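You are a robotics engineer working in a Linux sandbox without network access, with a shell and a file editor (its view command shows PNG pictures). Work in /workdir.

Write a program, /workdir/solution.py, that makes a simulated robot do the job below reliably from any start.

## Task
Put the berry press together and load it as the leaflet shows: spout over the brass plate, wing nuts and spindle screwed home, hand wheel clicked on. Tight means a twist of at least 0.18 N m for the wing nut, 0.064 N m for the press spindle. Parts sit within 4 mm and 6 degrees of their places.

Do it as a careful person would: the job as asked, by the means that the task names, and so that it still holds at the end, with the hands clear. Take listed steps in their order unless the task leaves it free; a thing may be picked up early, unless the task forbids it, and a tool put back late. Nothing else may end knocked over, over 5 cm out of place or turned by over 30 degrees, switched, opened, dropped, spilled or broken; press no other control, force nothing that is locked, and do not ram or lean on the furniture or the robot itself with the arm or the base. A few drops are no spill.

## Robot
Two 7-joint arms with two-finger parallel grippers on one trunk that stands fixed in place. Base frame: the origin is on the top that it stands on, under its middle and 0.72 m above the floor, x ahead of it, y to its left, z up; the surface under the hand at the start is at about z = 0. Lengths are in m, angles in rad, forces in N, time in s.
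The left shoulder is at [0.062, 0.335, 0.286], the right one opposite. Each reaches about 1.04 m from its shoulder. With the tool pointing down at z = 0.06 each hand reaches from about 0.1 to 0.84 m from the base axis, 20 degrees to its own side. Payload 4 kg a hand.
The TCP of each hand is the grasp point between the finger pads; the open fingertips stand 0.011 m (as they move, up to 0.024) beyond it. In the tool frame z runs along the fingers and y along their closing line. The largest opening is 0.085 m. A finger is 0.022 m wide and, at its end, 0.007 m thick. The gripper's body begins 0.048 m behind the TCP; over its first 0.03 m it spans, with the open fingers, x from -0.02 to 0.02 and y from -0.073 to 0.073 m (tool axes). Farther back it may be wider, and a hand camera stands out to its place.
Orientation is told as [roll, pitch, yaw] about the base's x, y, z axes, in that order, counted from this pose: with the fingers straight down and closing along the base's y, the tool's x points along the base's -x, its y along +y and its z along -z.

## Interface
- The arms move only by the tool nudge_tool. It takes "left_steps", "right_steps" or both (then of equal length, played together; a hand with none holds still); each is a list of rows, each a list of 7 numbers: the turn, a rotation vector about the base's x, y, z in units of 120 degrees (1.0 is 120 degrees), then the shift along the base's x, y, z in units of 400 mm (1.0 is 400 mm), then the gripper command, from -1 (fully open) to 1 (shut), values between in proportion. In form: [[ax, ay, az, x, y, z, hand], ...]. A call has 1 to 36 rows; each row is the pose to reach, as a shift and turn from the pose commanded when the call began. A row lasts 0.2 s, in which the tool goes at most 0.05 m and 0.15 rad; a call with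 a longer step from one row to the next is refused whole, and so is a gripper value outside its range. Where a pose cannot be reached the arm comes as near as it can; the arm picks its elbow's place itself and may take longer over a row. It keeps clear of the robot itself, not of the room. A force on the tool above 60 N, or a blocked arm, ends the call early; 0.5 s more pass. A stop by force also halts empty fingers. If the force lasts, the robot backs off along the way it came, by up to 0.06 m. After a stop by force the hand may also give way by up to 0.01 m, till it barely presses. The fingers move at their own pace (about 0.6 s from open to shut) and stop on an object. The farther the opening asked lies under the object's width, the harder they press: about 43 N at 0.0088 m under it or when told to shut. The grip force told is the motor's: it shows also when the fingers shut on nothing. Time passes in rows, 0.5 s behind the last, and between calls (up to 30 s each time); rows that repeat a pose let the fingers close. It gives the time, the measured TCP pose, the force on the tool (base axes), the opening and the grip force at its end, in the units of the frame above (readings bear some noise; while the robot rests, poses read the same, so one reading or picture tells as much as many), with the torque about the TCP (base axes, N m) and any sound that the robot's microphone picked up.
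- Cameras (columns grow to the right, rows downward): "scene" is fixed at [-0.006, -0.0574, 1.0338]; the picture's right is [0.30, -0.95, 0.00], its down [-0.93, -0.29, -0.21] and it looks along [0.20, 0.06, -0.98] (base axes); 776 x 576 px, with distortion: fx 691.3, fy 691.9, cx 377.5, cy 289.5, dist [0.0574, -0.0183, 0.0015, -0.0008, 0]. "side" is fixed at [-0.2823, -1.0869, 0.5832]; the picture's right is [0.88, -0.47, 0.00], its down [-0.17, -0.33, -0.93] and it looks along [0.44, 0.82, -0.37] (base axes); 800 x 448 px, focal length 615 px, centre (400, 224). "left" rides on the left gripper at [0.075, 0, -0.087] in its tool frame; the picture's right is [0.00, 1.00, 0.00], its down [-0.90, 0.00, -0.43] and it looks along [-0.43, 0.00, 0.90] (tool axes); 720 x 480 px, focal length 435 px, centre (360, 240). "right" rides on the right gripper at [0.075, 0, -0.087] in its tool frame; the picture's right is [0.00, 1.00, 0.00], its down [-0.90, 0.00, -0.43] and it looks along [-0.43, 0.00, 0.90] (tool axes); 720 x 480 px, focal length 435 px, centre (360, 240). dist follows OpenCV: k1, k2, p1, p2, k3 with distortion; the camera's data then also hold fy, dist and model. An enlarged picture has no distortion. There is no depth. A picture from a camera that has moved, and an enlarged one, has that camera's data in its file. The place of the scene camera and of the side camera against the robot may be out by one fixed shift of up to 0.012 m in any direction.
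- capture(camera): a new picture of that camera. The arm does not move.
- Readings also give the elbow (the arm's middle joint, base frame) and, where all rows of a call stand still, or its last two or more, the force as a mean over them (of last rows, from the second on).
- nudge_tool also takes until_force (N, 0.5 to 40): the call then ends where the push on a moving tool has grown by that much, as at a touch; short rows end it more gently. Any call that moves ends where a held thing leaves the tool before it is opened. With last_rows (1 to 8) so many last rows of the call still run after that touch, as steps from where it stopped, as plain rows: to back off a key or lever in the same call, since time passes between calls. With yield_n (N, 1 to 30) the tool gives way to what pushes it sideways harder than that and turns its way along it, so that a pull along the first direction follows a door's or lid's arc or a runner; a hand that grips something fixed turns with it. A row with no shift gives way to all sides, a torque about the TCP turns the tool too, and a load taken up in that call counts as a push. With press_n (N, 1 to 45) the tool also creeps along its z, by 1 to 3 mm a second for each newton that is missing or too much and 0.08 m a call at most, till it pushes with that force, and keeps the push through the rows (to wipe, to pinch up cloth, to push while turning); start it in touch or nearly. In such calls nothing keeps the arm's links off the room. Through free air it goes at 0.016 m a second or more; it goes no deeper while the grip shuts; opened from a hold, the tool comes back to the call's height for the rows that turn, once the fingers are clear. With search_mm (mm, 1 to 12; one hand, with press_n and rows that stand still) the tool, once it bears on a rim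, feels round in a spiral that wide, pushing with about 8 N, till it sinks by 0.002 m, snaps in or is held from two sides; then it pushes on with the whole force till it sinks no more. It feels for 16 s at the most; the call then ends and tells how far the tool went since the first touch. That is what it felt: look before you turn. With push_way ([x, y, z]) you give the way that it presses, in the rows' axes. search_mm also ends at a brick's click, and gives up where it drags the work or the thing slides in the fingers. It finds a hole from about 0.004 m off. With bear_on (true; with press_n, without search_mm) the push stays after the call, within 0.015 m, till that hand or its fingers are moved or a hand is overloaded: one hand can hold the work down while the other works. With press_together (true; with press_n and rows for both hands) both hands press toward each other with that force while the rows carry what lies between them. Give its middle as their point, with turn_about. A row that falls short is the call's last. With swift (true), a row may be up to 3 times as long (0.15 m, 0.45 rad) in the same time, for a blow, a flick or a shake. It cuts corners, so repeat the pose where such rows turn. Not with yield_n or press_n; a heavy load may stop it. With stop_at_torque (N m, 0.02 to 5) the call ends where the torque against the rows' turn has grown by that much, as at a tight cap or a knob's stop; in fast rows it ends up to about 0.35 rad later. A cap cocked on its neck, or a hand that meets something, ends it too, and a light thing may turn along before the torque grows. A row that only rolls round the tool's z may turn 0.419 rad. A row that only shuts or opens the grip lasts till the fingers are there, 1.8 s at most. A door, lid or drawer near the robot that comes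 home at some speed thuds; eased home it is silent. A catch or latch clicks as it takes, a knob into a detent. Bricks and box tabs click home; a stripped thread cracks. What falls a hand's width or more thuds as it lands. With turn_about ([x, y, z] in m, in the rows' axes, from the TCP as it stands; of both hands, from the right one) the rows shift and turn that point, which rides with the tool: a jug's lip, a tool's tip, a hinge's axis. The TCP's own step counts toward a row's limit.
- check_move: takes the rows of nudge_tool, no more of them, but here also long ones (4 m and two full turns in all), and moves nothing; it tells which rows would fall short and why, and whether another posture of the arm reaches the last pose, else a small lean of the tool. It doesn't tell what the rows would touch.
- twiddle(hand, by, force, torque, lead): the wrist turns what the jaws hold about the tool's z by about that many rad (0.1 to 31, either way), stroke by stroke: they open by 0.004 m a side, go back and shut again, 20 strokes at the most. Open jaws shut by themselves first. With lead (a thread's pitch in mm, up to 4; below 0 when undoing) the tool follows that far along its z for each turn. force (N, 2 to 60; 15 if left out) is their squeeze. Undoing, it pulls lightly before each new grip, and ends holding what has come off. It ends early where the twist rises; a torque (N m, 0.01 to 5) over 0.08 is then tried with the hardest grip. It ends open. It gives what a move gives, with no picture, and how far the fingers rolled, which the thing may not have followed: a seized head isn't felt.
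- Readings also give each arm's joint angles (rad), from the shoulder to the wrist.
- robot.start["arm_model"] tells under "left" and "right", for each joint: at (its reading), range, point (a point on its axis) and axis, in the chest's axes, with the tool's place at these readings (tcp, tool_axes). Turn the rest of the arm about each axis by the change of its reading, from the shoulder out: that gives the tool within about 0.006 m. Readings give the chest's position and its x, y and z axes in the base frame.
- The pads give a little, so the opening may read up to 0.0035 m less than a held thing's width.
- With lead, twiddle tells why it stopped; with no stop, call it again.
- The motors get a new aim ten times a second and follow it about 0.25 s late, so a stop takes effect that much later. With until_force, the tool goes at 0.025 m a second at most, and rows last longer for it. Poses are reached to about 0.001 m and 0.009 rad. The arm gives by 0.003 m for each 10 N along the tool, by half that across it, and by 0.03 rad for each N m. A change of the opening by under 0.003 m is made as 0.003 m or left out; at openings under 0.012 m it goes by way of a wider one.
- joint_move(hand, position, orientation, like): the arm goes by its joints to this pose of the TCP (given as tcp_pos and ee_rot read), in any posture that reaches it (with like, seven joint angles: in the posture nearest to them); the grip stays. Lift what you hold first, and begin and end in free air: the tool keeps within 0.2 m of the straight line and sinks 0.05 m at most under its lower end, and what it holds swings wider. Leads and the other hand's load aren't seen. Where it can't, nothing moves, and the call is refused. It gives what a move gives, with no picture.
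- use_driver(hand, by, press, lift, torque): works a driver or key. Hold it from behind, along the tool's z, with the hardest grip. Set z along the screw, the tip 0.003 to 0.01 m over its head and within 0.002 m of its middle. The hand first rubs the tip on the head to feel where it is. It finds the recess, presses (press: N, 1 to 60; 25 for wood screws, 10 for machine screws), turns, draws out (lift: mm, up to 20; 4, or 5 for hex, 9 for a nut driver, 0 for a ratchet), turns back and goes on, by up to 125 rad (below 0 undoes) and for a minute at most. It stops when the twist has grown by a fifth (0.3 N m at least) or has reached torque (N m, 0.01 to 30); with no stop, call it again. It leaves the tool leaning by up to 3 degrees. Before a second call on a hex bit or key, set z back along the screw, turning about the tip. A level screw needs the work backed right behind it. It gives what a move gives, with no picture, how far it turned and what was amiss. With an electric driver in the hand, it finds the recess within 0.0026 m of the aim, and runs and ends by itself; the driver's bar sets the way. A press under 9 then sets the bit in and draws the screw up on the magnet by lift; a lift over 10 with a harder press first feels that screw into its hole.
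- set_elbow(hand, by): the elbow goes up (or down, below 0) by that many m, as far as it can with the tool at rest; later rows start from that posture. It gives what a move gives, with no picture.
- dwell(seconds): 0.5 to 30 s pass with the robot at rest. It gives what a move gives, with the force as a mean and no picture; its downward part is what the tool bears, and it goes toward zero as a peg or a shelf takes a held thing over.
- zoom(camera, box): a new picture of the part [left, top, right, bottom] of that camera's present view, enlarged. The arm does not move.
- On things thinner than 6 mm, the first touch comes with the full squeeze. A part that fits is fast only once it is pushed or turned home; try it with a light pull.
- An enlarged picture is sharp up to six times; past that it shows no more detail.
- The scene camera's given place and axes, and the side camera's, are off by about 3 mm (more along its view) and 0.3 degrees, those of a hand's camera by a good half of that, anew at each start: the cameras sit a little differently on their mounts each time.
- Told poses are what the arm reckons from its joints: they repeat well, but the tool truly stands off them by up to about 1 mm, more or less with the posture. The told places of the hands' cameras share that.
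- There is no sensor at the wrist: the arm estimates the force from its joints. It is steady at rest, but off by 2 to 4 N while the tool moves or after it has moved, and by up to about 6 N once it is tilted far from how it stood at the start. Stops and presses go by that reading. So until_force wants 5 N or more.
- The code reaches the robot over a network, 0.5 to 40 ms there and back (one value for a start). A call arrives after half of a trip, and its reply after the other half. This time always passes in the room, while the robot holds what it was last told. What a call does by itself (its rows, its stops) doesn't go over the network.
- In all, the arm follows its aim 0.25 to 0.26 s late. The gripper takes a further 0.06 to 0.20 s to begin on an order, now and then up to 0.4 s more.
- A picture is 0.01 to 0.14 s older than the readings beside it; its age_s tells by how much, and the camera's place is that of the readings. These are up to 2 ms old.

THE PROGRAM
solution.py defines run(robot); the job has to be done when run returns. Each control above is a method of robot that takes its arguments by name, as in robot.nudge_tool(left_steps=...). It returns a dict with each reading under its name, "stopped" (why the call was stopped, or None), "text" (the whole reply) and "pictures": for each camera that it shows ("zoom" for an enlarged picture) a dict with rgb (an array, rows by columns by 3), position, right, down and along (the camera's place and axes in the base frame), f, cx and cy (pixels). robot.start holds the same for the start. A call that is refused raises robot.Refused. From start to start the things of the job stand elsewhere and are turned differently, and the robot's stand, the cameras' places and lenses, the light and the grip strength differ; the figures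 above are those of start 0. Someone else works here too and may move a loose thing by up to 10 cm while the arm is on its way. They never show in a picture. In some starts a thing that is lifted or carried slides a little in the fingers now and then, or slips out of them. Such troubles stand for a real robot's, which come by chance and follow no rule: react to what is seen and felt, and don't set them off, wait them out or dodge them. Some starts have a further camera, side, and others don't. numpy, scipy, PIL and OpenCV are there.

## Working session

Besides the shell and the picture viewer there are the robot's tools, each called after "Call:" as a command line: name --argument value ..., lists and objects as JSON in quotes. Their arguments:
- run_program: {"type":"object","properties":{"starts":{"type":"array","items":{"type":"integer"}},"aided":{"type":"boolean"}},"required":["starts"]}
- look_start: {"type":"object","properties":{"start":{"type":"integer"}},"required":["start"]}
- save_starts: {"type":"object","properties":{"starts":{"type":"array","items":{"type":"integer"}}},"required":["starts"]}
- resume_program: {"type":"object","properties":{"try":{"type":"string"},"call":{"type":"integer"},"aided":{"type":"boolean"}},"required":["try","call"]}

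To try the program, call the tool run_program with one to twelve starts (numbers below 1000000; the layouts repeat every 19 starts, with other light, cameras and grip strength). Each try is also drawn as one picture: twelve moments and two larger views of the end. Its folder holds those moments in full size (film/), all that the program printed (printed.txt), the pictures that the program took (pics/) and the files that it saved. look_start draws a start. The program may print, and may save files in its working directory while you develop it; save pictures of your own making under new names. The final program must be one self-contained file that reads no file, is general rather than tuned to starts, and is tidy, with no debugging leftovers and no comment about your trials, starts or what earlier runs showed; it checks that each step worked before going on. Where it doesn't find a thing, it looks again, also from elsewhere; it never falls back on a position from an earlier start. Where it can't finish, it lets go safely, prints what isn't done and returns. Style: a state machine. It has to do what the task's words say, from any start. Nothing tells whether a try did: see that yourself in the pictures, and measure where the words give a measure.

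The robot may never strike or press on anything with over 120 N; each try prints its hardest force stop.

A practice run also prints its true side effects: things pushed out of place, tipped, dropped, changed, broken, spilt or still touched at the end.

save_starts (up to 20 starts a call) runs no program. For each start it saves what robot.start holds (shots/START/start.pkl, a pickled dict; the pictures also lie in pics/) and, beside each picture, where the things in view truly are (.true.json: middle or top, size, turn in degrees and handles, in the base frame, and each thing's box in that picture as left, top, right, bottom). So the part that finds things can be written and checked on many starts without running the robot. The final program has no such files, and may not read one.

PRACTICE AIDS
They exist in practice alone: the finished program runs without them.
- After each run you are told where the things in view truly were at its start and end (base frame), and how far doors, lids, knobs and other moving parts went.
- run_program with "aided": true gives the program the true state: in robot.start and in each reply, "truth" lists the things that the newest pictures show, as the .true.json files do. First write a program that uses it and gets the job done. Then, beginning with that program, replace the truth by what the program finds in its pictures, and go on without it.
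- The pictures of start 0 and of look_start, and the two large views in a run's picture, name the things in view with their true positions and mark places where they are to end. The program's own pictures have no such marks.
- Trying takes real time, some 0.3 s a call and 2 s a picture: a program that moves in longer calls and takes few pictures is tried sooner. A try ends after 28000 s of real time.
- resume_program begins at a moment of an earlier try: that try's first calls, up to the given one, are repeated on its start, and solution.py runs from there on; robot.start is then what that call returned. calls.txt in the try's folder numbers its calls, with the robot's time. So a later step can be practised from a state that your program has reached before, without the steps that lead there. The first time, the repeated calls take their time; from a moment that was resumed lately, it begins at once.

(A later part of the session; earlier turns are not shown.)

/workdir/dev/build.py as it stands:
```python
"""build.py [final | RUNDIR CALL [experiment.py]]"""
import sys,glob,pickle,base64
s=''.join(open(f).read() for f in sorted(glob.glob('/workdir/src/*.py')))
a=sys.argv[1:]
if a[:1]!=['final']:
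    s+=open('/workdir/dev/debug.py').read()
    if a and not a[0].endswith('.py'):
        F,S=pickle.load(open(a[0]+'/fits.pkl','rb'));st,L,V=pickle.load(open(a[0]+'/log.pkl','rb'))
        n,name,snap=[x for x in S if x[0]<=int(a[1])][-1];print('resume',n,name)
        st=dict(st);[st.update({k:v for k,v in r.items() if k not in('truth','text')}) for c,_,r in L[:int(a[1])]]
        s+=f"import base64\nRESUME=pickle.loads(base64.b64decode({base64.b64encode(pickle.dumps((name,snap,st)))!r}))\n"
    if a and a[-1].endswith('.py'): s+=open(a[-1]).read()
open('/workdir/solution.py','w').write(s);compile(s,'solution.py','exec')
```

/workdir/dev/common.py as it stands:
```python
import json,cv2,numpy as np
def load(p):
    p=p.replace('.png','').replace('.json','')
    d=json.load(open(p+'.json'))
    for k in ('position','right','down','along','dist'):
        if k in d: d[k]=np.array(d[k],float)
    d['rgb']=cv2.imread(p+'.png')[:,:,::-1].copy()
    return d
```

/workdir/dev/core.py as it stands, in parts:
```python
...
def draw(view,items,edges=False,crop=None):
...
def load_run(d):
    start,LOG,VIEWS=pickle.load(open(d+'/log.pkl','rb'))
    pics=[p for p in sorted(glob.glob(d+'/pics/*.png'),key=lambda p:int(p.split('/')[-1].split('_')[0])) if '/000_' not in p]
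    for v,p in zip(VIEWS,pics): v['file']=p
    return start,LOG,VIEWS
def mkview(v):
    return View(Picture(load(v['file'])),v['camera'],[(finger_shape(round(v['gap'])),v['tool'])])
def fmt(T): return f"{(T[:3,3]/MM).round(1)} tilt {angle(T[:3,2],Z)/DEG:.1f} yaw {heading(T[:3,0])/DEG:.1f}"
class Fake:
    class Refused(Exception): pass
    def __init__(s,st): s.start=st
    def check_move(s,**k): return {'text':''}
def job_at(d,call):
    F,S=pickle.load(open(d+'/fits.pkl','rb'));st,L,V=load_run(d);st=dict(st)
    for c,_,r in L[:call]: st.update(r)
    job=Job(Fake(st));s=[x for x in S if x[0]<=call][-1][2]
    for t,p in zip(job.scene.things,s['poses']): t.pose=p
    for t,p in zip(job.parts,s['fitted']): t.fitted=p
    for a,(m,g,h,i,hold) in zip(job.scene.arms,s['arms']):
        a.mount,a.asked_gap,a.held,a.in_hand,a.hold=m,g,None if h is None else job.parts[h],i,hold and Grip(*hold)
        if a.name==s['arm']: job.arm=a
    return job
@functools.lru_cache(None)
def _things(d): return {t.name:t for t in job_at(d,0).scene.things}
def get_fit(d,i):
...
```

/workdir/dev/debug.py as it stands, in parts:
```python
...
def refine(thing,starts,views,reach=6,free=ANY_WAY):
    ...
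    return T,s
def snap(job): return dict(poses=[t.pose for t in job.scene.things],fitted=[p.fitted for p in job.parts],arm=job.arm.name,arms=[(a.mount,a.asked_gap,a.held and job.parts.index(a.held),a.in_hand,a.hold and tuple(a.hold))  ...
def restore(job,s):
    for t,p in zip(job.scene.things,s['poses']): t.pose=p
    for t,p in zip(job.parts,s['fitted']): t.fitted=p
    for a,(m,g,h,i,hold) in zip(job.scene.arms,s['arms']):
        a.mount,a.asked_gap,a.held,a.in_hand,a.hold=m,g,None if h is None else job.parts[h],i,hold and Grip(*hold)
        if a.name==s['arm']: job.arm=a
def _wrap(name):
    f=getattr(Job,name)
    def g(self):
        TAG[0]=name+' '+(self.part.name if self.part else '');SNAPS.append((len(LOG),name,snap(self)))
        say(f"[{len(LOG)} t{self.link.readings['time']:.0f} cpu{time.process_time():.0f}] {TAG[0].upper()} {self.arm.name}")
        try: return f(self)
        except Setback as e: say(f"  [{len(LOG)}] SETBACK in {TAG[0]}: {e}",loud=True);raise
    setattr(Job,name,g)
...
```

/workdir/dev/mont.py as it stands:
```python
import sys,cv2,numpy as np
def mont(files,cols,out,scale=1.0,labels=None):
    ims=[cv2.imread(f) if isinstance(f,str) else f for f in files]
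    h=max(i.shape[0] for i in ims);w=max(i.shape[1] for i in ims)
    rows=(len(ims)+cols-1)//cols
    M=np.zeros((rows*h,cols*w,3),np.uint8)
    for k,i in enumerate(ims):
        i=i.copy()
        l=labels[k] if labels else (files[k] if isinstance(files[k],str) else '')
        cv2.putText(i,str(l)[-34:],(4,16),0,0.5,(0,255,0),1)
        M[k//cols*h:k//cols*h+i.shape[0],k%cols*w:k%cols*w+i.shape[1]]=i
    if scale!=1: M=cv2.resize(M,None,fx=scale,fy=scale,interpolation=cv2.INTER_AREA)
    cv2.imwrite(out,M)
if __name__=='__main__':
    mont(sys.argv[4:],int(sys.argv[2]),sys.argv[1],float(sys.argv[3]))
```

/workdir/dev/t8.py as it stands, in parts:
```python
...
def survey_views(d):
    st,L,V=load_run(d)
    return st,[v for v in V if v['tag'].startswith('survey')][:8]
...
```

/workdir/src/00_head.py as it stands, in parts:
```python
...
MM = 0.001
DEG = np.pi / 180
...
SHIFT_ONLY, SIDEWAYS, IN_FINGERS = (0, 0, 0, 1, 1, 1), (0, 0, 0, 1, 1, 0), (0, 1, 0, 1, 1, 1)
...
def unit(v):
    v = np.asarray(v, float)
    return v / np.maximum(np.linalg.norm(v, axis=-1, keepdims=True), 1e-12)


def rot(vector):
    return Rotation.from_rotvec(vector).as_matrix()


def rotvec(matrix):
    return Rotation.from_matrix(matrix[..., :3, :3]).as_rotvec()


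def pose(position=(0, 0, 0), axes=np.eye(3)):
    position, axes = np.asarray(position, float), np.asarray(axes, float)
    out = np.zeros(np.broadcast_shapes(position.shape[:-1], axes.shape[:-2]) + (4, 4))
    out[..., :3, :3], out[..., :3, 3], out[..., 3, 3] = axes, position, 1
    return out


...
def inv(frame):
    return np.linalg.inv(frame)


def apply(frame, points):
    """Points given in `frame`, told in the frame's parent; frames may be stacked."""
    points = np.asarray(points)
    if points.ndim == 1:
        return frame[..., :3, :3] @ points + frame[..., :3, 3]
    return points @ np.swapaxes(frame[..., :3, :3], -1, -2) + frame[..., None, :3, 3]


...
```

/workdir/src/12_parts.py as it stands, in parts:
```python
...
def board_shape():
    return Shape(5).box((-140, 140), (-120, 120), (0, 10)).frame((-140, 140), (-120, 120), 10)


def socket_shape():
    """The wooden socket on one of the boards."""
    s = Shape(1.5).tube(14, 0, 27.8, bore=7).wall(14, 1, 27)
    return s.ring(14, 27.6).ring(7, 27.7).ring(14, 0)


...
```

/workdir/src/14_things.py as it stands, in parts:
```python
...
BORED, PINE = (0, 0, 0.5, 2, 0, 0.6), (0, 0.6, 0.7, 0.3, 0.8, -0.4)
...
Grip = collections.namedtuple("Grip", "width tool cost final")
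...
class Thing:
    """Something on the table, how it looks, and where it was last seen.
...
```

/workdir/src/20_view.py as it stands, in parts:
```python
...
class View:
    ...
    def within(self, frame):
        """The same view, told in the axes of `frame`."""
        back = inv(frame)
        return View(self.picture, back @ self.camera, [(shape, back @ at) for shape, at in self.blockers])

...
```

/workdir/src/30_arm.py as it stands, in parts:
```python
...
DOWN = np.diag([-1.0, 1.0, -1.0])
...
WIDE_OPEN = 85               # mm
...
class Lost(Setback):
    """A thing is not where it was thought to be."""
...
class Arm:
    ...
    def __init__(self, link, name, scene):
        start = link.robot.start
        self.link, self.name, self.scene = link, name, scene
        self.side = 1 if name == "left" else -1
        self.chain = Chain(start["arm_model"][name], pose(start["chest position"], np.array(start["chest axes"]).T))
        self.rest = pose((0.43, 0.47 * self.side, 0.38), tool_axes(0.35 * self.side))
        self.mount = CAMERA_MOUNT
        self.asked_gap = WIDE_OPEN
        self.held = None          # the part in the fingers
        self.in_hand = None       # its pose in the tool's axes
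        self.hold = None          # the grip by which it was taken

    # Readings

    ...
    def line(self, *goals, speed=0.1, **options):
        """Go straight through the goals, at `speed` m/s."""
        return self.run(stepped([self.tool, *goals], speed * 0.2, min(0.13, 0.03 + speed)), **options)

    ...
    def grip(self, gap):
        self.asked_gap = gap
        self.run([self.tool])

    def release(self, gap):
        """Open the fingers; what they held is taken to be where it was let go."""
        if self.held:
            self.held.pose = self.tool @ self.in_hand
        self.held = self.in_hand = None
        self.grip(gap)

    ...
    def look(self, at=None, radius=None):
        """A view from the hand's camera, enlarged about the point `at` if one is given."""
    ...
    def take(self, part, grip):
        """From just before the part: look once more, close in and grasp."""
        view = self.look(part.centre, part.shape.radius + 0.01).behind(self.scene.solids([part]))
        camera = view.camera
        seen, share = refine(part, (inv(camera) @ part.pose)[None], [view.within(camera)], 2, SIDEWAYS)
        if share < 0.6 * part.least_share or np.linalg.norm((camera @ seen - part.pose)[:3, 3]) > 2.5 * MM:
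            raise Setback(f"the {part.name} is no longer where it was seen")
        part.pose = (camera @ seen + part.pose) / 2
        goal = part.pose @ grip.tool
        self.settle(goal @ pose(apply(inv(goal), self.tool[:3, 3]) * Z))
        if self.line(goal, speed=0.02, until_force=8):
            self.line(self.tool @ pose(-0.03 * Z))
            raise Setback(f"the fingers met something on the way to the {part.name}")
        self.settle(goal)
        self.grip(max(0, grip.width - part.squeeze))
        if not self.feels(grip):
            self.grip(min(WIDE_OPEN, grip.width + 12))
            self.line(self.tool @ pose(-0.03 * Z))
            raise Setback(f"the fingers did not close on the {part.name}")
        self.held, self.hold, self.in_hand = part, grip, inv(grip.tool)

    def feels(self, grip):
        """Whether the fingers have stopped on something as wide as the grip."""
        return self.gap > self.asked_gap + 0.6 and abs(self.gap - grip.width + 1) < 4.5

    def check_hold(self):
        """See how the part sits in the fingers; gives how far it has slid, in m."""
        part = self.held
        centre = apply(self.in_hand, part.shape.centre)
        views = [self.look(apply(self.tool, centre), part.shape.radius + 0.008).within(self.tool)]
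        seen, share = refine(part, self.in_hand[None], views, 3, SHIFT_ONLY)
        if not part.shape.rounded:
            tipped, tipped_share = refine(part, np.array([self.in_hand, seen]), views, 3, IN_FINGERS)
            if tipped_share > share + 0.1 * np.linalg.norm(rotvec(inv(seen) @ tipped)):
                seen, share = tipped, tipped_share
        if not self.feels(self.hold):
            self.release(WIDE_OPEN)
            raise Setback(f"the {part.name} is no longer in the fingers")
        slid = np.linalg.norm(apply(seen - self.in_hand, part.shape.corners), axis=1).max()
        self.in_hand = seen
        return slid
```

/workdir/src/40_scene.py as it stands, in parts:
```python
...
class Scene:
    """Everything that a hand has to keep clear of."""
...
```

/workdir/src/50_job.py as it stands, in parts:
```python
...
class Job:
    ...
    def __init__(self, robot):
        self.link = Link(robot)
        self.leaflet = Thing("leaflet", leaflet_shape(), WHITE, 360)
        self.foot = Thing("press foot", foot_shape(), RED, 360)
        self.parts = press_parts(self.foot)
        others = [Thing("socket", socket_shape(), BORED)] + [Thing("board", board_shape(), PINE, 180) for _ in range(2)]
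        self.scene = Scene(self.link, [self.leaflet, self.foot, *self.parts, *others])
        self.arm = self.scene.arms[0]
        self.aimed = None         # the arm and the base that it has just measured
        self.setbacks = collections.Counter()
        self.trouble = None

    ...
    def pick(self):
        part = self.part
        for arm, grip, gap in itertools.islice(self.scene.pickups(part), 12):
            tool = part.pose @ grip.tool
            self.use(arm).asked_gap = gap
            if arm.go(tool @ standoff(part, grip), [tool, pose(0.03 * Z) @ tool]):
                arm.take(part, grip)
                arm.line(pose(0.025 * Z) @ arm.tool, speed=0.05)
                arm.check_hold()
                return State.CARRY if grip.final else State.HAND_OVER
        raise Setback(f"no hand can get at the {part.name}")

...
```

```bash
cd /workdir && python - <<'EOF'
p='src/30_arm.py';s=open(p).read()
a=s.index('        self.held, self.hold, self.in_hand = part, grip, inv(grip.tool)')
s=s[:a]+'''        self.held, self.hold, self.in_hand = part, grip, inv(grip.tool)
        seen, centre = self._see_held(), apply(self.in_hand, part.shape.centre)
        sight = unit(centre - self.mount[:3, 3])
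        self.depth_error = sight * np.clip((apply(seen, part.shape.centre) - centre) @ sight, -3 * MM, 3 * MM)

    def feels(self, grip):
        """Whether the fingers have stopped on something as wide as the grip."""
        return self.gap > self.asked_gap + 0.6 and abs(self.gap - grip.width + 1) < 4.5

    def _see_held(self):
        """The pose of the held part in the tool's axes, as the hand's camera sees it."""
        part = self.held
        centre = apply(self.tool @ self.in_hand, part.shape.centre)
        views = [self.look(centre, part.shape.radius + 0.008).within(self.tool)]
        seen, share = refine(part, self.in_hand[None], views, 3, SHIFT_ONLY)
        if not part.shape.rounded:
            tipped, tipped_share = refine(part, np.array([self.in_hand, seen]), views, 3, IN_FINGERS)
            if tipped_share > share + 0.1 * np.linalg.norm(rotvec(inv(seen) @ tipped)):
                return tipped
        return seen

    def check_hold(self):
        """Feel and see how the part sits in the fingers; gives how far it has slid, in m."""
        part, before = self.held, self.in_hand
        if not self.feels(self.hold):
            self.release(WIDE_OPEN)
            raise Lost(f"the {part.name} is no longer in the fingers")
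        self.in_hand = pose(-self.depth_error) @ self._see_held()
        return np.linalg.norm(apply(self.in_hand - before, part.shape.corners), axis=1).max()

'''
s=s.replace('''        self.hold = None          # the grip by which it was taken
''','''        self.hold = None          # the grip by which it was taken
        self.depth_error = None   # by how much the one camera misjudges its distance
''')
open(p,'w').write(s)
p='src/50_job.py';s=open(p).read()
s=s.replace('''                arm.line(pose(0.025 * Z) @ arm.tool, speed=0.05)
                arm.check_hold()
''','''                arm.line(pose(0.025 * Z) @ arm.tool, speed=0.05)
''')
s=s.replace('''        others = [Thing("socket", socket_shape(), BORED)] + [Thing("board", board_shape(), PINE, 180) for _ in range(2)]
        self.scene = Scene(self.link, [self.leaflet, self.foot, *self.parts, *others])
''','''        socket = Thing("socket", socket_shape(), BORED)
        boards = [Thing("board", board_shape(), PINE, 180) for _ in range(2)]
        self.scene = Scene(self.link, [self.leaflet, self.foot, socket, *self.parts, *boards])
''')
open(p,'w').write(s)
p='dev/debug.py';s=open(p).read()
a=s.index('def snap(job)');b=s.index('def _wrap(name)')
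s=s[:a]+open('/dev/stdin').read()+s[b:] if False else s[:a]+'''def snap(job): return dict(poses=[t.pose for t in job.scene.things],fitted=[p.fitted for p in job.parts],arm=job.arm.name,arms=[(a.mount,a.asked_gap,a.held and job.parts.index(a.held),a.in_hand,a.hold and tuple(a.hold),a.depth_error) for a in job.scene.arms],places=[p.place for p in job.parts])
def restore(job,s):
    for t,p in zip(job.scene.things,s['poses']): t.pose=p
    for t,p,q in zip(job.parts,s['fitted'],s['places']): t.fitted=p;t.place[0,3]=q[0,3]
    for a,(m,g,h,i,hold,de) in zip(job.scene.arms,s['arms']):
        a.mount,a.asked_gap,a.held,a.in_hand,a.hold,a.depth_error=m,g,None if h is None else job.parts[h],i,hold and Grip(*hold),de
        if a.name==s['arm']: job.arm=a
'''+s[b:]
open(p,'w').write(s)
p='dev/core.py';s=open(p).read()
a=s.index("    for t,p in zip(job.scene.things,s['poses'])");b=s.index('    return job')
s=s[:a]+'    restore(job,s)\n'+s[b:]
s=s.replace('class Fake:','''_d=open('/workdir/dev/debug.py').read();exec(_d[_d.index('def restore('):_d.index('def _wrap(')])
class Fake:''')
s=s.replace("def _things(d): return {t.name:t for t in job_at(d,0).scene.things}","def _things(d): return {t.name:t for t in Job(Fake(load_run(d)[0])).scene.things}")
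open(p,'w').write(s)
EOF
python dev/build.py; cd dev;  ./par.sh t8.py ../runs/006* ../runs/007* ../runs/010_start{7,8} | grep -A1 -E "socket|block"
```

```text
socket               merit 0.45-0.67 false 0.27 ratio 0.44 t 3.7
juice pan            merit 0.72-1.05 false 0.25 ratio 0.23 t 2.5
--
thrust block         merit 0.49-0.83 false 0.30 ratio 0.62 t 3.7
wing nut             merit 0.33-0.52 false 0.22 ratio 0.48 t 1.5 
--
socket               merit 0.60-0.77 false 0.26 ratio 0.34 t 3.9
juice pan            merit 0.75-0.99 false 0.23 ratio 0.25 t 2.1
--
thrust block         merit 0.42-0.78 false 0.32 ratio 0.65 t 4.1
wing nut             merit 0.34-0.56 false 0.23 ratio 0.59 t 1.6 
```

Call:
run_program --starts '[8,0,7]' --aided true

```text
start 8: the program ran to its end; ended at 417 s after 345 calls; force stops 0; side effects: press nut0 is still touched; picture: runs/012_start8/film.png
truly, at the start (base frame, m): press foot middle [0.252, 0.048, 0.07], turned 42.0 degrees; juice pan middle [0.422, 0.278, 0.022], turned -11.0 degrees; strainer plate middle [0.209, 0.266, 0.017], turned -120.0 degrees; slatted cage middle [0.245, 0.462, 0.04], turned -139.0 degrees; berry pouch middle [0.28, -0.181, 0.028], turned -85.0 degrees; press plate middle [0.183, -0.2, 0.012], turned 102.0 degrees; thrust block middle [0.258, -0.353, 0.011], turned -23.0 degrees; press yoke middle [0.316, -0.272, 0.019], turned 156.0 degrees; wing nut middle [0.474, -0.11, 0.02], turned -76.0 degrees; wing nut middle [0.373, -0.119, 0.02], turned 102.0 degrees; press spindle middle [0.498, -0.174, 0.019], turned -27.0 degrees; hand wheel middle [0.361, 0.457, 0.019], turned -95.0 degrees; berry press leaflet middle [0.624, 0.119, 0.133], turned -90.0 degrees; right berry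 press parts board middle [0.357, -0.195, 0.019], turned -90.0 degrees; left berry press parts board middle [0.339, 0.361, 0.005], turned -93.0 degrees
truly, at the end (base frame, m): press foot middle [0.252, 0.048, 0.07], turned 42.0 degrees; juice pan middle [0.256, 0.043, 0.026], turned 42.0 degrees; strainer plate middle [0.247, 0.052, 0.025], turned -127.0 degrees; slatted cage middle [0.247, 0.052, 0.052], turned 83.0 degrees; berry pouch middle [0.248, 0.052, 0.05], turned -64.0 degrees; press plate middle [0.247, 0.052, 0.08], turned 97.0 degrees; thrust block middle [0.247, 0.052, 0.089], turned 53.0 degrees; press yoke middle [0.247, 0.053, 0.121], turned -139.0 degrees; wing nut middle [0.196, 0.007, 0.16], turned 57.0 degrees; wing nut middle [0.373, -0.119, 0.02], turned 102.0 degrees; press spindle middle [0.497, -0.177, 0.019], turned -63.0 degrees; hand wheel middle [0.361, 0.457, 0.019], turned -95.0 degrees; right berry press parts board middle [0.357, -0.195, 0.019], turned -90.0 degrees; left berry press parts board middle [0.339, 0.361, 0.005], turned -93.0 degrees; berry press leaflet middle [0.624, 0.119, 0.133], turned -90.0 degrees
fitted 7/11 real 538 cpu 74

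start 0: the program ran to its end; ended at 111 s after 73 calls; force stops 0; side effects: press pan is still touched; picture: runs/012_start0/film.png
truly, at the start (base frame, m): press foot middle [0.298, -0.034, 0.07], turned -92.0 degrees; juice pan middle [0.364, 0.184, 0.022], turned 174.0 degrees; strainer plate middle [0.209, 0.131, 0.015], turned -17.0 degrees; slatted cage middle [0.215, 0.292, 0.04], turned 26.0 degrees; berry pouch middle [0.214, -0.212, 0.025], turned 1.0 degrees; press plate middle [0.168, -0.3, 0.012], turned -87.0 degrees; thrust block middle [0.244, -0.31, 0.021], turned 135.0 degrees; press yoke middle [0.392, -0.249, 0.019], turned 172.0 degrees; wing nut middle [0.313, -0.422, 0.02], turned 4.0 degrees; wing nut middle [0.392, -0.19, 0.01], turned -52.0 degrees; press spindle middle [0.476, -0.336, 0.017], turned -22.0 degrees; hand wheel middle [0.486, 0.251, 0.019], turned 1.0 degrees; right berry press parts board middle [0.344, -0.315, 0.019], turned -103.0 degrees; berry press leaflet middle [0.623, -0.021, 0.133], turned -90.0 degrees; left berry press parts board middle [0.355, 0.239, 0.005], turned -88.0 degrees
truly, at the end (base frame, m): press foot middle [0.298, -0.034, 0.07], turned -92.0 degrees; juice pan middle [0.291, -0.034, 0.027], turned -92.0 degrees; strainer plate middle [0.209, 0.131, 0.015], turned -17.0 degrees; slatted cage middle [0.215, 0.292, 0.04], turned 26.0 degrees; berry pouch middle [0.214, -0.212, 0.025], turned 1.0 degrees; press plate middle [0.168, -0.3, 0.012], turned -87.0 degrees; thrust block middle [0.244, -0.31, 0.021], turned 135.0 degrees; press yoke middle [0.392, -0.249, 0.019], turned 172.0 degrees; wing nut middle [0.313, -0.422, 0.02], turned 4.0 degrees; wing nut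 middle [0.392, -0.19, 0.01], turned -52.0 degrees; press spindle middle [0.476, -0.336, 0.017], turned -22.0 degrees; hand wheel middle [0.486, 0.251, 0.019], turned 1.0 degrees; left berry press parts board middle [0.355, 0.239, 0.005], turned -88.0 degrees; right berry press parts board middle [0.344, -0.315, 0.019], turned -103.0 degrees; berry press leaflet middle [0.623, -0.021, 0.133], turned -90.0 degrees
  [73] SETBACK in set_in juice pan: the juice pan does not go down into its place
fitted 0/11 real 174 cpu 47

start 7: the program ran to its end; ended at 81 s after 48 calls; force stops 0; side effects: none; picture: runs/012_start7/film.png
truly, at the start (base frame, m): press foot middle [0.344, 0.129, 0.07], turned -111.0 degrees; juice pan middle [0.352, 0.378, 0.022], turned 56.0 degrees; strainer plate middle [0.197, 0.32, 0.014], turned -177.0 degrees; slatted cage middle [0.171, 0.468, 0.036], turned 35.0 degrees; berry pouch middle [0.2, -0.04, 0.024], turned 54.0 degrees; press plate middle [0.221, -0.263, 0.022], turned -165.0 degrees; thrust block middle [0.203, -0.179, 0.016], turned -169.0 degrees; press yoke middle [0.342, -0.145, 0.019], turned -90.0 degrees; wing nut middle [0.291, -0.003, 0.007], turned -157.0 degrees; wing nut middle [0.39, -0.014, 0.01], turned 161.0 degrees; press spindle middle [0.588, -0.154, 0.012], turned -18.0 degrees; hand wheel middle [0.364, 0.514, 0.019], turned 151.0 degrees; left berry press parts board middle [0.349, 0.408, 0.005], turned -83.0 degrees; right berry press parts board middle [0.357, -0.145, 0.019], turned -90.0 degrees; berry press leaflet middle [0.616, 0.162, 0.133], turned -90.0 degrees
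truly, at the end (base frame, m): press foot middle [0.344, 0.129, 0.07], turned -111.0 degrees; juice pan middle [0.352, 0.378, 0.022], turned 56.0 degrees; strainer plate middle [0.197, 0.32, 0.014], turned -177.0 degrees; slatted cage middle [0.171, 0.468, 0.036], turned 35.0 degrees; berry pouch middle [0.2, -0.04, 0.024], turned 54.0 degrees; press plate middle [0.221, -0.263, 0.022], turned -165.0 degrees; thrust block middle [0.203, -0.179, 0.016], turned -169.0 degrees; press yoke middle [0.342, -0.145, 0.019], turned -90.0 degrees; wing nut middle [0.291, -0.003, 0.007], turned -157.0 degrees; wing nut middle [0.39, -0.014, 0.01], turned 161.0 degrees; press spindle middle [0.588, -0.154, 0.012], turned -18.0 degrees; hand wheel middle [0.364, 0.514, 0.019], turned 151.0 degrees; berry press leaflet middle [0.616, 0.162, 0.133], turned -90.0 degrees; left berry press parts board middle [0.349, 0.408, 0.005], turned -83.0 degrees; right berry press parts board middle [0.357, -0.145, 0.019], turned -90.0 degrees
  [48] SETBACK in locate juice pan: the juice pan is no longer where it was seen
fitted 0/11 real 157 cpu 65
```

```bash
cd /workdir; tail -62 runs/012_start8/log.txt | grep -v "press foot" | cut -c1-200; echo; tail -18 runs/012_start0/log.txt | cut -c1-200; echo; tail -8 runs/012_start7/log.txt | cut -c1-200
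```

```text
[267 t338 cpu67] SET_IN THRUST BLOCK right
    # 268 nudge_tool right {'until_force': 6} [] z 110.9 F [-1.7 -0.9  1.8] M [-0.09 -0.16 -0.01] gap 33.6 grip 37.3 q7 -0.258
    # 269 nudge_tool right {} [] z 109.7 F [-2.2 -0.9 -1.3] M [-0.07 -0.19 -0.04] gap 40.3 grip 0.0 q7 -0.26
[270 t342 cpu67] VERIFY THRUST BLOCK right
   fit56 measure_press thrust block s 0.68 d [-0.2  0.2  0.9] r [-0.7  0.2 -3.6] at [246.5  51.3  78.2] tilt 0.7 yaw 38.4 err [-0.5 -0.6  0.2] ttilt 0
[277 t346 cpu68] NEXT_PART PRESS YOKE right
[277 t346 cpu68] AIM PRESS YOKE right
[282 t350 cpu69] LOCATE PRESS YOKE right
   fit58 locate press yoke s 0.73 d [ 0.2 -0.1 -2.4] r [ -1.8  -3.8 179.9] at [ 315.4 -271.9    9.5] tilt 1.7 yaw 155.8 err [-0.7 -0.1 -0.8] ttilt 0
[287 t356 cpu69] PICK PRESS YOKE right
   take right w 28 cost 0.17 final True lean 8 worldlean 8 q [-0.04  0.44 -0.17  2.3  -0.05  0.51 -0.49]
   fit59 take press yoke s 0.72 d [-0.1 -0.4  0. ] r [ 0. -0. -0.] at [ 315.8 -271.9    9.2] tilt 1.7 yaw 155.8 err [-0.3 -0.1 -1.1] ttilt 0
    # 291 nudge_tool right {} [] z 71.9 F [-1.5 -0.7 -1.2] M [-0.09 -0.33 -0.1 ] gap 40.0 grip 0.1 q7 -0.489
    # 292 nudge_tool right {} [] z 71.5 F [-0.8  0.  -2.4] M [ 0.   -0.21  0.07] gap 40.0 grip 0.2 q7 -0.482
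    # 293 nudge_tool right {} [] z 71.3 F [-0.9  0.  -2.7] M [ 0.01 -0.23  0.06] gap 40.0 grip 0.1 q7 -0.482
    # 294 nudge_tool right {'until_force': 8} [] z 37.4 F [-1.1 -0.4  0.2] M [-0.12 -0.28 -0.09] gap 40.0 grip 0.1 q7 -0.487
    # 295 nudge_tool right {} [] z 37.7 F [-0.8  0.  -1.3] M [-0.17 -0.17 -0.22] gap 40.0 grip 0.1 q7 -0.492
    # 296 nudge_tool right {} [] z 36.3 F [-0.5 -0.1 -2.2] M [-0.22 -0.07 -0.18] gap 40.0 grip 0.0 q7 -0.496
    # 297 nudge_tool right {} [] z 37.4 F [-1.1 -0.3 -0.9] M [-0.14 -0.3  -0.1 ] gap 40.0 grip 0.1 q7 -0.483
    # 298 nudge_tool right {} [] z 37.4 F [-0.7 -0.4 -0.9] M [-0.12 -0.23 -0.13] gap 28.0 grip 33.1 q7 -0.483
   fit60 _see_held press yoke s 0.64 d [ 0.6 -0.1  0.3] r [0. 0. 0.] at [ 315.5 -271.6    9.3] tilt 1.8 yaw 156.0 err [-0.6  0.1 -1. ] ttilt 0
   fit61 _see_held press yoke s 0.65 d [ 0.4 -0.1  0.6] r [ 0.  -0.1  0. ] at [ 315.3 -271.6    9.1] tilt 1.9 yaw 156.1 err [-0.7  0.2 -1.2] ttilt 0
[300 t369 cpu70] CARRY PRESS YOKE right
   fit62 _see_held press yoke s 0.63 d [ 0.7 -0.1  0.2] r [0. 0. 0.] at [247.6  53.3 148.6] tilt 0.3 yaw -138.4 err [ 0.5 -0.7 -0.7] ttilt 2
   fit63 _see_held press yoke s 0.64 d [ 0.6 -0.1  0.3] r [ 0. -0.  0.] at [247.5  53.3 148.6] tilt 0.3 yaw -138.4 err [ 0.5 -0.7 -0.7] ttilt 2
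    # 304 nudge_tool right {} [] z 177.1 F [ 1.1 -0.1 -3.7] M [-0.02  0.13 -0.11] gap 28.0 grip 33.9 q7 -0.609
    # 305 nudge_tool right {} [] z 175.8 F [ 0.2 -0.6 -3.5] M [ 0.05 -0.07 -0.04] gap 28.0 grip 33.1 q7 -0.609
    # 306 nudge_tool right {} [] z 177.1 F [-0.1 -0.3 -2.9] M [-0.01 -0.03  0.03] gap 28.0 grip 33.5 q7 -0.62
[306 t376 cpu70] SET_IN PRESS YOKE right
    # 307 nudge_tool right {'until_force': 6} [] z 139.8 F [-0.7 -0.6 -1.8] M [-0.18  0.13  0.11] gap 28.0 grip 33.2 q7 -0.634
    # 308 nudge_tool right {} [] z 139.8 F [-0.4 -0.4 -0.2] M [-0.15  0.04  0.13] gap 33.9 grip 0.1 q7 -0.632
[309 t381 cpu70] VERIFY PRESS YOKE right
   fit65 measure_press press yoke s 0.70 d [0.1 0.1 0.4] r [-0.3  0.1 -0.1] at [246.8  52.5 112.1] tilt 0.3 yaw -138.5 err [-0.2 -0.5 -0.2] ttilt 0
[316 t385 cpu71] NEXT_PART WING NUT right
[316 t385 cpu71] AIM WING NUT right
[321 t389 cpu72] LOCATE WING NUT right
   fit67 locate wing nut s 0.76 d [ 1.1  0.1 -0.3] r [  -4.1  -19.3 -178.1] at [ 473.6 -110.2    9.9] tilt 1.3 yaw -76.0 err [-0.2 -0.2 -0.6] ttilt 0
[326 t393 cpu73] PICK WING NUT right
   take right w 16 cost 0.45 final True lean 0 worldlean 1 q [ 0.53  0.69  0.07  1.72 -0.07  0.76 -1.75]
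   fit68 take wing nut s 0.82 d [ 0.1 -0.3  0. ] r [-0.  0.  0.] at [ 473.6 -110.5    9.8] tilt 1.3 yaw -76.0 err [-0.2 -0.5 -0.7] ttilt 0
    # 330 nudge_tool right {} [] z 68.3 F [-0.2 -0.9 -0.6] M [-0.07 -0.07  0.  ] gap 27.7 grip 0.0 q7 -1.747
    # 331 nudge_tool right {} [] z 67.8 F [-0.4 -2.2 -1.5] M [ 0.15 -0.32 -0.01] gap 27.7 grip 0.0 q7 -1.761
    # 332 nudge_tool right {} [] z 67.6 F [-1.2 -0.5 -1.2] M [-0.05 -0.18  0.  ] gap 27.7 grip 0.0 q7 -1.749
    # 333 nudge_tool right {'until_force': 8} [] z 39.6 F [-0.4 -0.4 -0.9] M [ 0.   -0.18  0.01] gap 27.7 grip 0.0 q7 -1.751
    # 334 nudge_tool right {} [] z 38.5 F [-1.  -0.7 -0.8] M [ 0.15 -0.22  0.06] gap 27.7 grip 0.1 q7 -1.749
    # 335 nudge_tool right {} [] z 39.5 F [-0.5 -1.7 -1.9] M [ 0.27 -0.18 -0.1 ] gap 27.7 grip 0.0 q7 -1.738
    # 336 nudge_tool right {} [] z 38.7 F [-1.2 -0.8 -1.3] M [ 0.09 -0.23 -0.08] gap 27.7 grip 0.1 q7 -1.751
    # 337 nudge_tool right {} [] z 38.6 F [-0.7 -1.7 -1.6] M [ 0.19 -0.11 -0.02] gap 16.0 grip 28.3 q7 -1.751
   fit69 _see_held wing nut s 0.76 d [ 1.6  0.1 -0.6] r [0. 0. 0.] at [ 473.4 -110.9   10.3] tilt 1.5 yaw -76.2 err [-0.4 -0.8 -0.2] ttilt 0
   fit70 _see_held wing nut s 0.76 d [ 1.3  0.1 -0.2] r [ 0.  -0.8  0. ] at [ 473.3 -110.5    9.8] tilt 1.5 yaw -76.2 err [-0.4 -0.6 -0.7] ttilt 0
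[339 t408 cpu73] CARRY WING NUT right
   fit71 _see_held wing nut s 0.74 d [ 1.6  0.1 -0.7] r [0. 0. 0.] at [196.1   8.1 150.5] tilt 0.2 yaw 56.8 err [ 0.1  0.2 -0. ] ttilt 1
   fit72 _see_held wing nut s 0.76 d [1.  0.  0.1] r [-0. -1.  0.] at [195.7   7.5 149.6] tilt 1.2 yaw 56.8 err [-0.2 -0.3 -0.9] ttilt 1
    # 343 nudge_tool right {} [] z 179.5 F [ 0.4 -1.2 -1.5] M [0.15 0.03 0.02] gap 16.0 grip 28.7 q7 -0.452
    # 344 nudge_tool right {} [] z 179.4 F [ 0.2  0.4 -1.5] M [-0.05 -0.04 -0.04] gap 16.0 grip 28.8 q7 -0.468
    # 345 nudge_tool right {} [] z 179.4 F [ 0.   0.3 -1.4] M [-0.03 -0.07 -0.05] gap 16.0 grip 28.5 q7 -0.468
[345 t417 cpu74] SCREW WING NUT right
fitted 7/11 real 538 cpu 74

   fit3 _see_held juice pan s 0.74 d [-0.5  0.   1.1] r [0. 0. 0.] at [362.8 171.    9.2] tilt 0.4 yaw 174.5 err [ 0.  -0.4 -0.9] ttilt 0
   fit4 _see_held juice pan s 0.79 d [-0.1  0.   0.8] r [ 0.  -1.5  0. ] at [362.8 170.9   9.2] tilt 1.1 yaw 174.5 err [ 0.  -0.8 -0.6] ttilt 0
[62 t98 cpu47] CARRY JUICE PAN left
   fit5 _see_held juice pan s 0.66 d [-0.5  0.   1.1] r [0. 0. 0.] at [304.3 -34.8  28. ] tilt 0.2 yaw -91.7 err [ 0.7 -0.4 -1.1] ttilt 0
   fit6 _see_held juice pan s 0.69 d [-0.1  0.1  0.8] r [ 0.  -1.6  0. ] at [304.4 -34.8  28. ] tilt 1.5 yaw -91.7 err [ 1.1 -0.5 -0.8] ttilt 0
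    # 66 nudge_tool left {} [] z 62.4 F [-0.6 -0.3 -2.3] M [ 0.12 -0.02  0.15] gap 18.0 grip 39.3 q7 -1.405
    # 67 nudge_tool left {} [] z 61.9 F [-1.1  0.  -2.2] M [ 0.12 -0.14  0.19] gap 18.0 grip 38.8 q7 -1.395
    # 68 nudge_tool left {} [] z 62.1 F [-1.6 -1.2 -1.4] M [ 0.26 -0.21  0.14] gap 18.0 grip 39.7 q7 -1.408
   fit7 _see_held juice pan s 0.68 d [-0.1 -0.   0.8] r [-0.  0. -0.] at [304.8 -34.   29.2] tilt 0.3 yaw -91.2 err [1.1 0.2 0.1] ttilt 1
   fit8 _see_held juice pan s 0.68 d [-0.1 -0.   0.8] r [ 0.  0. -0.] at [304.8 -34.   29.2] tilt 0.3 yaw -91.2 err [1.1 0.2 0.1] ttilt 1
    # 70 nudge_tool left {} [] z 61.7 F [-0.6 -0.6 -1.5] M [ 0.3  -0.12  0.07] gap 18.0 grip 39.6 q7 -1.405
    # 71 nudge_tool left {} [] z 62.7 F [-0.5 -0.9 -2.1] M [ 0.25 -0.05  0.04] gap 18.0 grip 39.6 q7 -1.396
    # 72 nudge_tool left {} [] z 62.2 F [-0.6 -1.  -1. ] M [ 0.3  -0.05  0.01] gap 18.0 grip 40.1 q7 -1.403
[72 t109 cpu47] SET_IN JUICE PAN left
    # 73 nudge_tool left {'until_force': 6} [] z 47.8 F [-2.  -0.1  4. ] M [ 0.34 -0.4   0.2 ] gap 18.0 grip 39.9 q7 -1.41
  [73] SETBACK in set_in juice pan: the juice pan does not go down into its place
[73 t111 cpu47] RECOVER JUICE PAN left
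fitted 0/11 real 174 cpu 47

[38 t42 cpu64] NEXT_PART JUICE PAN left
[38 t42 cpu64] AIM JUICE PAN left
   fit0 measure_press press foot s 0.66 d [ 0.7  0.1 -0.2] r [ 0.   0.  -0.3] at [350.2 127.   -1.6] tilt 0.0 yaw -111.0 err [-0.3  0.5 -2.1] ttilt 0
[43 t76 cpu64] LOCATE JUICE PAN left
   fit1 locate juice pan s 0.28 d [ 7.6 -2.6 15.4] r [  92.8    2.2 -152.2] at [559.4 236.9  30.8] tilt 66.0 yaw -175.9 err [ 195.8 -129.1   13.5] ttilt 0
  [48] SETBACK in locate juice pan: the juice pan is no longer where it was seen
[48 t81 cpu65] RECOVER JUICE PAN left
fitted 0/11 real 157 cpu 65
```

```bash
cd /workdir/dev; cat > t12.py <<'EOF'
from core import *
st,L,V=load_run('/workdir/runs/012_start8')
def tool(r,h): return pose(r[h+"_tcp_pos"], Rotation.from_euler("xyz", r[h+"_ee_rot"]).as_matrix() @ DOWN)
h='right';cmd=prev=tool(st,h)
for i,(c,a,r) in enumerate(L,1):
    if c=='joint_move' and a['hand']==h: cmd=prev=tool(r,h)
    if c=='nudge_tool' and h+'_steps' in a:
        row=np.array(a[h+'_steps'][-1]);ap=lambda T:pose(T[:3,3]+row[3:6]*.4,rot(row[:3]*120*DEG)@T[:3,:3])
        cmd=ap(cmd);rel=ap(prev);m=tool(r,h)
        if 284<i<346: print(i,len(a[h+'_steps']),'step',(row[3:6]*400).round(1),'| vs cum',((m-cmd)[:3,3]/MM).round(1),(rotvec(m@inv(cmd))*1000).round(),'| vs rel',((m-rel)[:3,3]/MM).round(1),(rotvec(m@inv(rel))*1000).round(),r['stopped'] and 'STOP')
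        prev=m
        if r['stopped']: cmd=m
EOF
python t12.py; python t8.py ../runs/012_start7 | head -8
```

```text
286 6 step [  97.  -167.8    0.4] | vs cum [ 0.1 -0.5 -0.6] [ 7. -0.  3.] | vs rel [ 0.1 -0.7  0.2] [ 2. -3.  3.] None
289 10 step [ -43.1   79.5 -145.3] | vs cum [-0.3 -0.2  0.1] [ 4. -2. -1.] | vs rel [-0.4  0.3  0.7] [-0.  4. -3.] None
291 1 step [ 0.7 -0.3 -0.1] | vs cum [-0.3  0.5  0.1] [ 3.  2. -5.] | vs rel [0.1 0.7 0. ] [-0.  4. -3.] None
292 1 step [-0.1 -0.7 -0. ] | vs cum [ 0.   0.4 -0.3] [ 4. -1. -2.] | vs rel [ 0.3 -0.2 -0.4] [ 0. -4.  3.] None
293 1 step [-0.3  0.2  0.4] | vs cum [ 0.1  0.3 -0.8] [ 4. -5.  1.] | vs rel [ 0.1 -0.1 -0.6] [ 0. -4.  3.] None
294 9 step [ -4.2   3.1 -34.3] | vs cum [-0.7  0.5 -0.4] [ 7. -0. -1.] | vs rel [-0.8  0.2  0.4] [ 3.  5. -2.] None
295 1 step [ 0.8 -0.2 -0.4] | vs cum [-0.5 -0.   0.3] [ 6. -3. -2.] | vs rel [ 0.2 -0.6  0.7] [-1. -3. -2.] None
296 1 step [-0.2  0.6 -0.7] | vs cum [ 0.1  0.3 -0.4] [ 5. -6. -4.] | vs rel [ 0.7  0.3 -0.7] [-1. -3. -2.] None
297 1 step [-0.7 -0.3  0.7] | vs cum [-0.4  0.6 -0. ] [ 8. -3.  3.] | vs rel [-0.5  0.2  0.4] [3. 3. 7.] None
298 1 step [0. 0. 0.] | vs cum [-0.4  0.6 -0. ] [ 8. -3.  1.] | vs rel [0. 0. 0.] [-0. -0. -2.] None
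300 3 step [ 0.  0. 25.] | vs cum [-0.3  0.2 -0.4] [ 8. -3.  3.] | vs rel [ 0.1 -0.4 -0.4] [-0.  0.  2.] None
302 18 step [-68.6 327.6 114.3] | vs cum [ 0.1  0.7 -0.2] [ 2.  3. -3.] | vs rel [0.4 0.5 0.3] [-4. -3. -6.] None
304 1 step [-0.9 -1.  -0. ] | vs cum [0.1 0.5 0.4] [ 3.  7. -2.] | vs rel [-0.1 -0.2  0.5] [1. 4. 1.] None
305 1 step [ 0.1  0.2 -0.5] | vs cum [ 0.2  0.3 -0.4] [ 4. 10.  1.] | vs rel [ 0.1 -0.3 -0.8] [1. 4. 3.] None
306 1 step [-0.1  0.3  0.8] | vs cum [-0.2  0.4  0.2] [5. 1. 4.] | vs rel [-0.5  0.1  0.5] [ 2. -9.  2.] None
307 16 step [  0.5  -0.1 -37.5] | vs cum [-0.1  0.6  0.4] [ 6.  7. -2.] | vs rel [0.1 0.1 0.2] [ 0.  6. -5.] None
308 1 step [0. 0. 0.] | vs cum [0.  0.7 0.4] [ 6.  7. -2.] | vs rel [0.1 0.1 0. ] [-0.  0. -0.] None
309 2 step [ 0.  0. 35.] | vs cum [ 0.1 -0.   0.5] [ 8.  6. -4.] | vs rel [ 0.1 -0.7  0.1] [ 2. -1. -2.] None
311 6 step [ 67.4 -68.2 141.3] | vs cum [0.7 0.2 0.3] [ 7.  3. -2.] | vs rel [ 0.6  0.2 -0.2] [-1. -4.  0.] None
314 6 step [-137.2  136.4    0.2] | vs cum [-0.2  0.6 -0.8] [5. 2. 0.] | vs rel [-1.   0.4 -1.1] [-2. -1.  2.] None
318 3 step [ 3.4 16.1 -1.7] | vs cum [ 0.2 -0.1 -0.5] [4. 3. 2.] | vs rel [ 0.5 -0.7  0.2] [-1.  1.  2.] None
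320 7 step [ 160.5 -160.3   -0.2] | vs cum [ 0.2 -0.1  0.1] [4. 6. 4.] | vs rel [-0.   0.1  0.6] [-0.  3.  2.] None
323 8 step [  90.9  -29.5 -188.2] | vs cum [ 0.1  0.2 -0.4] [ 2. -0. -1.] | vs rel [-0.1  0.3 -0.4] [-4. -3. -5.] None
325 5 step [  34.3 -127.8    0.4] | vs cum [0.4 0.6 0.4] [ 6.  3. -4.] | vs rel [0.2 0.4 0.8] [ 4.  3. -3.] None
328 20 step [  7.3  70.  -57.8] | vs cum [-0.2  0.7 -0.4] [ 3. -3. -2.] | vs rel [-0.6  0.1 -0.8] [0. 4. 2.] None
330 1 step [ 0.5 -0.3 -0. ] | vs cum [ 0.2  0.  -0.1] [4. 2. 1.] | vs rel [ 0.4 -0.7  0.3] [1. 4. 3.] None
331 1 step [-0.4  0.7 -0.3] | vs cum [ 0.   0.5 -0.3] [ 5. -7. -4.] | vs rel [-0.1  0.5 -0.2] [ 0. -8. -5.] None
332 1 step [ 0.1 -0.5  0.2] | vs cum [ 0.3 -0.1 -0.7] [ 3. -6.  1.] | vs rel [ 0.3 -0.6 -0.4] [-2.  1.  5.] None
333 8 step [ -0.9   0.4 -28.8] | vs cum [-0.   0.5  0.1] [ 0. -4. -2.] | vs rel [-0.3  0.6  0.8] [-2.  1. -3.] None
334 1 step [ 0.3 -0.6 -0.8] | vs cum [ 0.2  0.3 -0.2] [-2. -3. -5.] | vs rel [ 0.2 -0.3 -0.3] [-2.  1. -3.] None
335 1 step [-0.2  0.3  0.3] | vs cum [0.1 0.  0.5] [ 4. -7.  2.] | vs rel [-0.  -0.3  0.7] [ 5. -4.  6.] None
336 1 step [ 0.   0.3 -0.7] | vs cum [-0.5  1.1  0.4] [ 1. -5. -1.] | vs rel [-0.6  1.  -0.1] [-2.  2. -3.] None
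337 1 step [0. 0. 0.] | vs cum [-0.3  1.1  0.3] [ 1. -5. -1.] | vs rel [ 0.2  0.  -0.1] [ 0. -0.  0.] None
339 3 step [ 0.  0. 25.] | vs cum [-0.2  0.4  0.2] [ 2. -7. -1.] | vs rel [ 0.1 -0.7 -0.1] [ 0. -2.  0.] None
341 27 step [-278.7  116.   115.2] | vs cum [-0.2  1.1  0.2] [ 0.  6. -0.] | vs rel [ 0.   0.7 -0. ] [-4. -0.  1.] None
343 1 step [-0.5 -1.5  0.8] | vs cum [0.3 0.  0.2] [ 4.  9. -2.] | vs rel [ 0.5 -1.  -0. ] [ 4.  3. -2.] None
344 1 step [-0.5  1.   0. ] | vs cum [0.1 0.5 0. ] [ 1.  5. -2.] | vs rel [-0.2  0.5 -0.1] [-3. -4. -0.] None
345 1 step [ 0.2 -0.5  0.1] | vs cum [-0.   0.9 -0.1] [-2.  2. -4.] | vs rel [-0.1  0.5 -0.1] [-3. -4. -2.] None
leaflet              merit 0.40-0.40 false 0.38 ratio 0.95 t 0.6 
    BAD /012_start7 0.40 [-19.  -6.  -2.] 0 0
press foot           merit 0.80-0.80 false 0.07 ratio 0.09 t 2.6
press yoke           merit 1.01-1.01 false 0.11 ratio 0.11 t 2.9
hand wheel           merit 0.81-0.81 false 0.17 ratio 0.21 t 1.2
socket               merit 0.60-0.60 false 0.28 ratio 0.47 t 3.1
juice pan            merit 0.74-0.74 false 0.16 ratio 0.21 t 2.9
strainer plate       merit 0.92-0.92 false 0.16 ratio 0.17 t 2.4
```

```bash
cd /workdir/dev; cat > t11.py <<'EOF'
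from t8 import *
d=sys.argv[1];st,vs=survey_views(d);job=job_at(d,int(sys.argv[2]))
views=[mkview(v) for v in vs]
print([(t.name,None if t.pose is None else (t.centre/MM).round()) for t in job.scene.things][:5])
mont([cv2.resize(draw(v,[(t.shape,t.pose) for t in job.scene.things if t.pose is not None]),(450,300),interpolation=cv2.INTER_AREA) for v in views],4,'/workdir/view/a.png')
EOF
python t11.py ../runs/012_start7 40; python - <<'EOF'
import json,glob,numpy as np
for s in range(19):
    T={}
    for f in glob.glob(f'/workdir/shots/{s}/pics/*.true.json'):
        j=json.load(open(f));j=j if isinstance(j,list) else j.get('things',j)
        for t in j: T[(t['name'],tuple(t['centre']))]=t
    L=[t for t in T.values() if 'leaflet' in t['name']][0];F=[t for t in T.values() if 'foot' in t['name']][0]
    P=np.array([t['centre'] for t in T.values() if 'leaflet' not in t['name']])
    print(s,L['centre'][:2],L['yaw'],'foot',F['centre'][:2],'dy',(P[:,1].min()-F['centre'][1]).round(2),(P[:,1].max()-F['centre'][1]).round(2),'x',P[:,0].min(),P[:,0].max())
EOF
```

```text
[('leaflet', array([765., 207., 134.])), ('press foot', array([343., 129.,  68.])), ('socket', array([ 430., -220.,   25.])), ('juice pan', array([540., 251.,  20.])), ('strainer plate', array([196., 320.,  14.]))]
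0 [0.623, -0.021] -90.0 foot [0.298, -0.034] dy -0.39 0.33 x 0.168 0.486
1 [0.572, 0.07] -90.0 foot [0.214, 0.059] dy -0.41 0.37 x 0.13 0.435
2 [0.622, 0.12] -90.0 foot [0.317, 0.103] dy -0.41 0.38 x 0.165 0.496
3 [0.622, -0.03] -90.0 foot [0.279, -0.042] dy -0.42 0.41 x 0.179 0.473
4 [0.622, 0.02] -90.0 foot [0.317, 0.02] dy -0.42 0.39 x 0.178 0.512
5 [0.618, -0.032] -89.0 foot [0.362, -0.056] dy -0.35 0.4 x 0.168 0.512
6 [0.621, 0.045] -90.0 foot [0.239, 0.066] dy -0.4 0.37 x 0.177 0.502
7 [0.616, 0.162] -90.0 foot [0.344, 0.129] dy -0.39 0.38 x 0.171 0.588
8 [0.624, 0.119] -90.0 foot [0.252, 0.048] dy -0.4 0.41 x 0.183 0.498
9 [0.629, 0.0] -90.0 foot [0.235, -0.04] dy -0.38 0.36 x 0.169 0.507
10 [0.622, -0.03] -90.0 foot [0.318, -0.02] dy -0.4 0.39 x 0.173 0.509
11 [0.622, -0.03] -90.0 foot [0.404, -0.02] dy -0.4 0.38 x 0.175 0.48
12 [0.621, -0.02] -90.0 foot [0.28, -0.023] dy -0.39 0.35 x 0.167 0.5
13 [0.622, -0.08] -90.0 foot [0.402, -0.087] dy -0.39 0.43 x 0.167 0.524
14 [0.626, -0.035] -91.0 foot [0.308, -0.041] dy -0.38 0.4 x 0.172 0.488
15 [0.622, -0.03] -90.0 foot [0.373, -0.041] dy -0.42 0.39 x 0.172 0.51
16 [0.621, -0.056] -89.0 foot [0.351, -0.021] dy -0.35 0.4 x 0.163 0.494
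17 [0.622, -0.03] -90.0 foot [0.343, -0.052] dy -0.35 0.42 x 0.17 0.472
18 [0.622, 0.07] -90.0 foot [0.247, 0.06] dy -0.4 0.38 x 0.198 0.462
```

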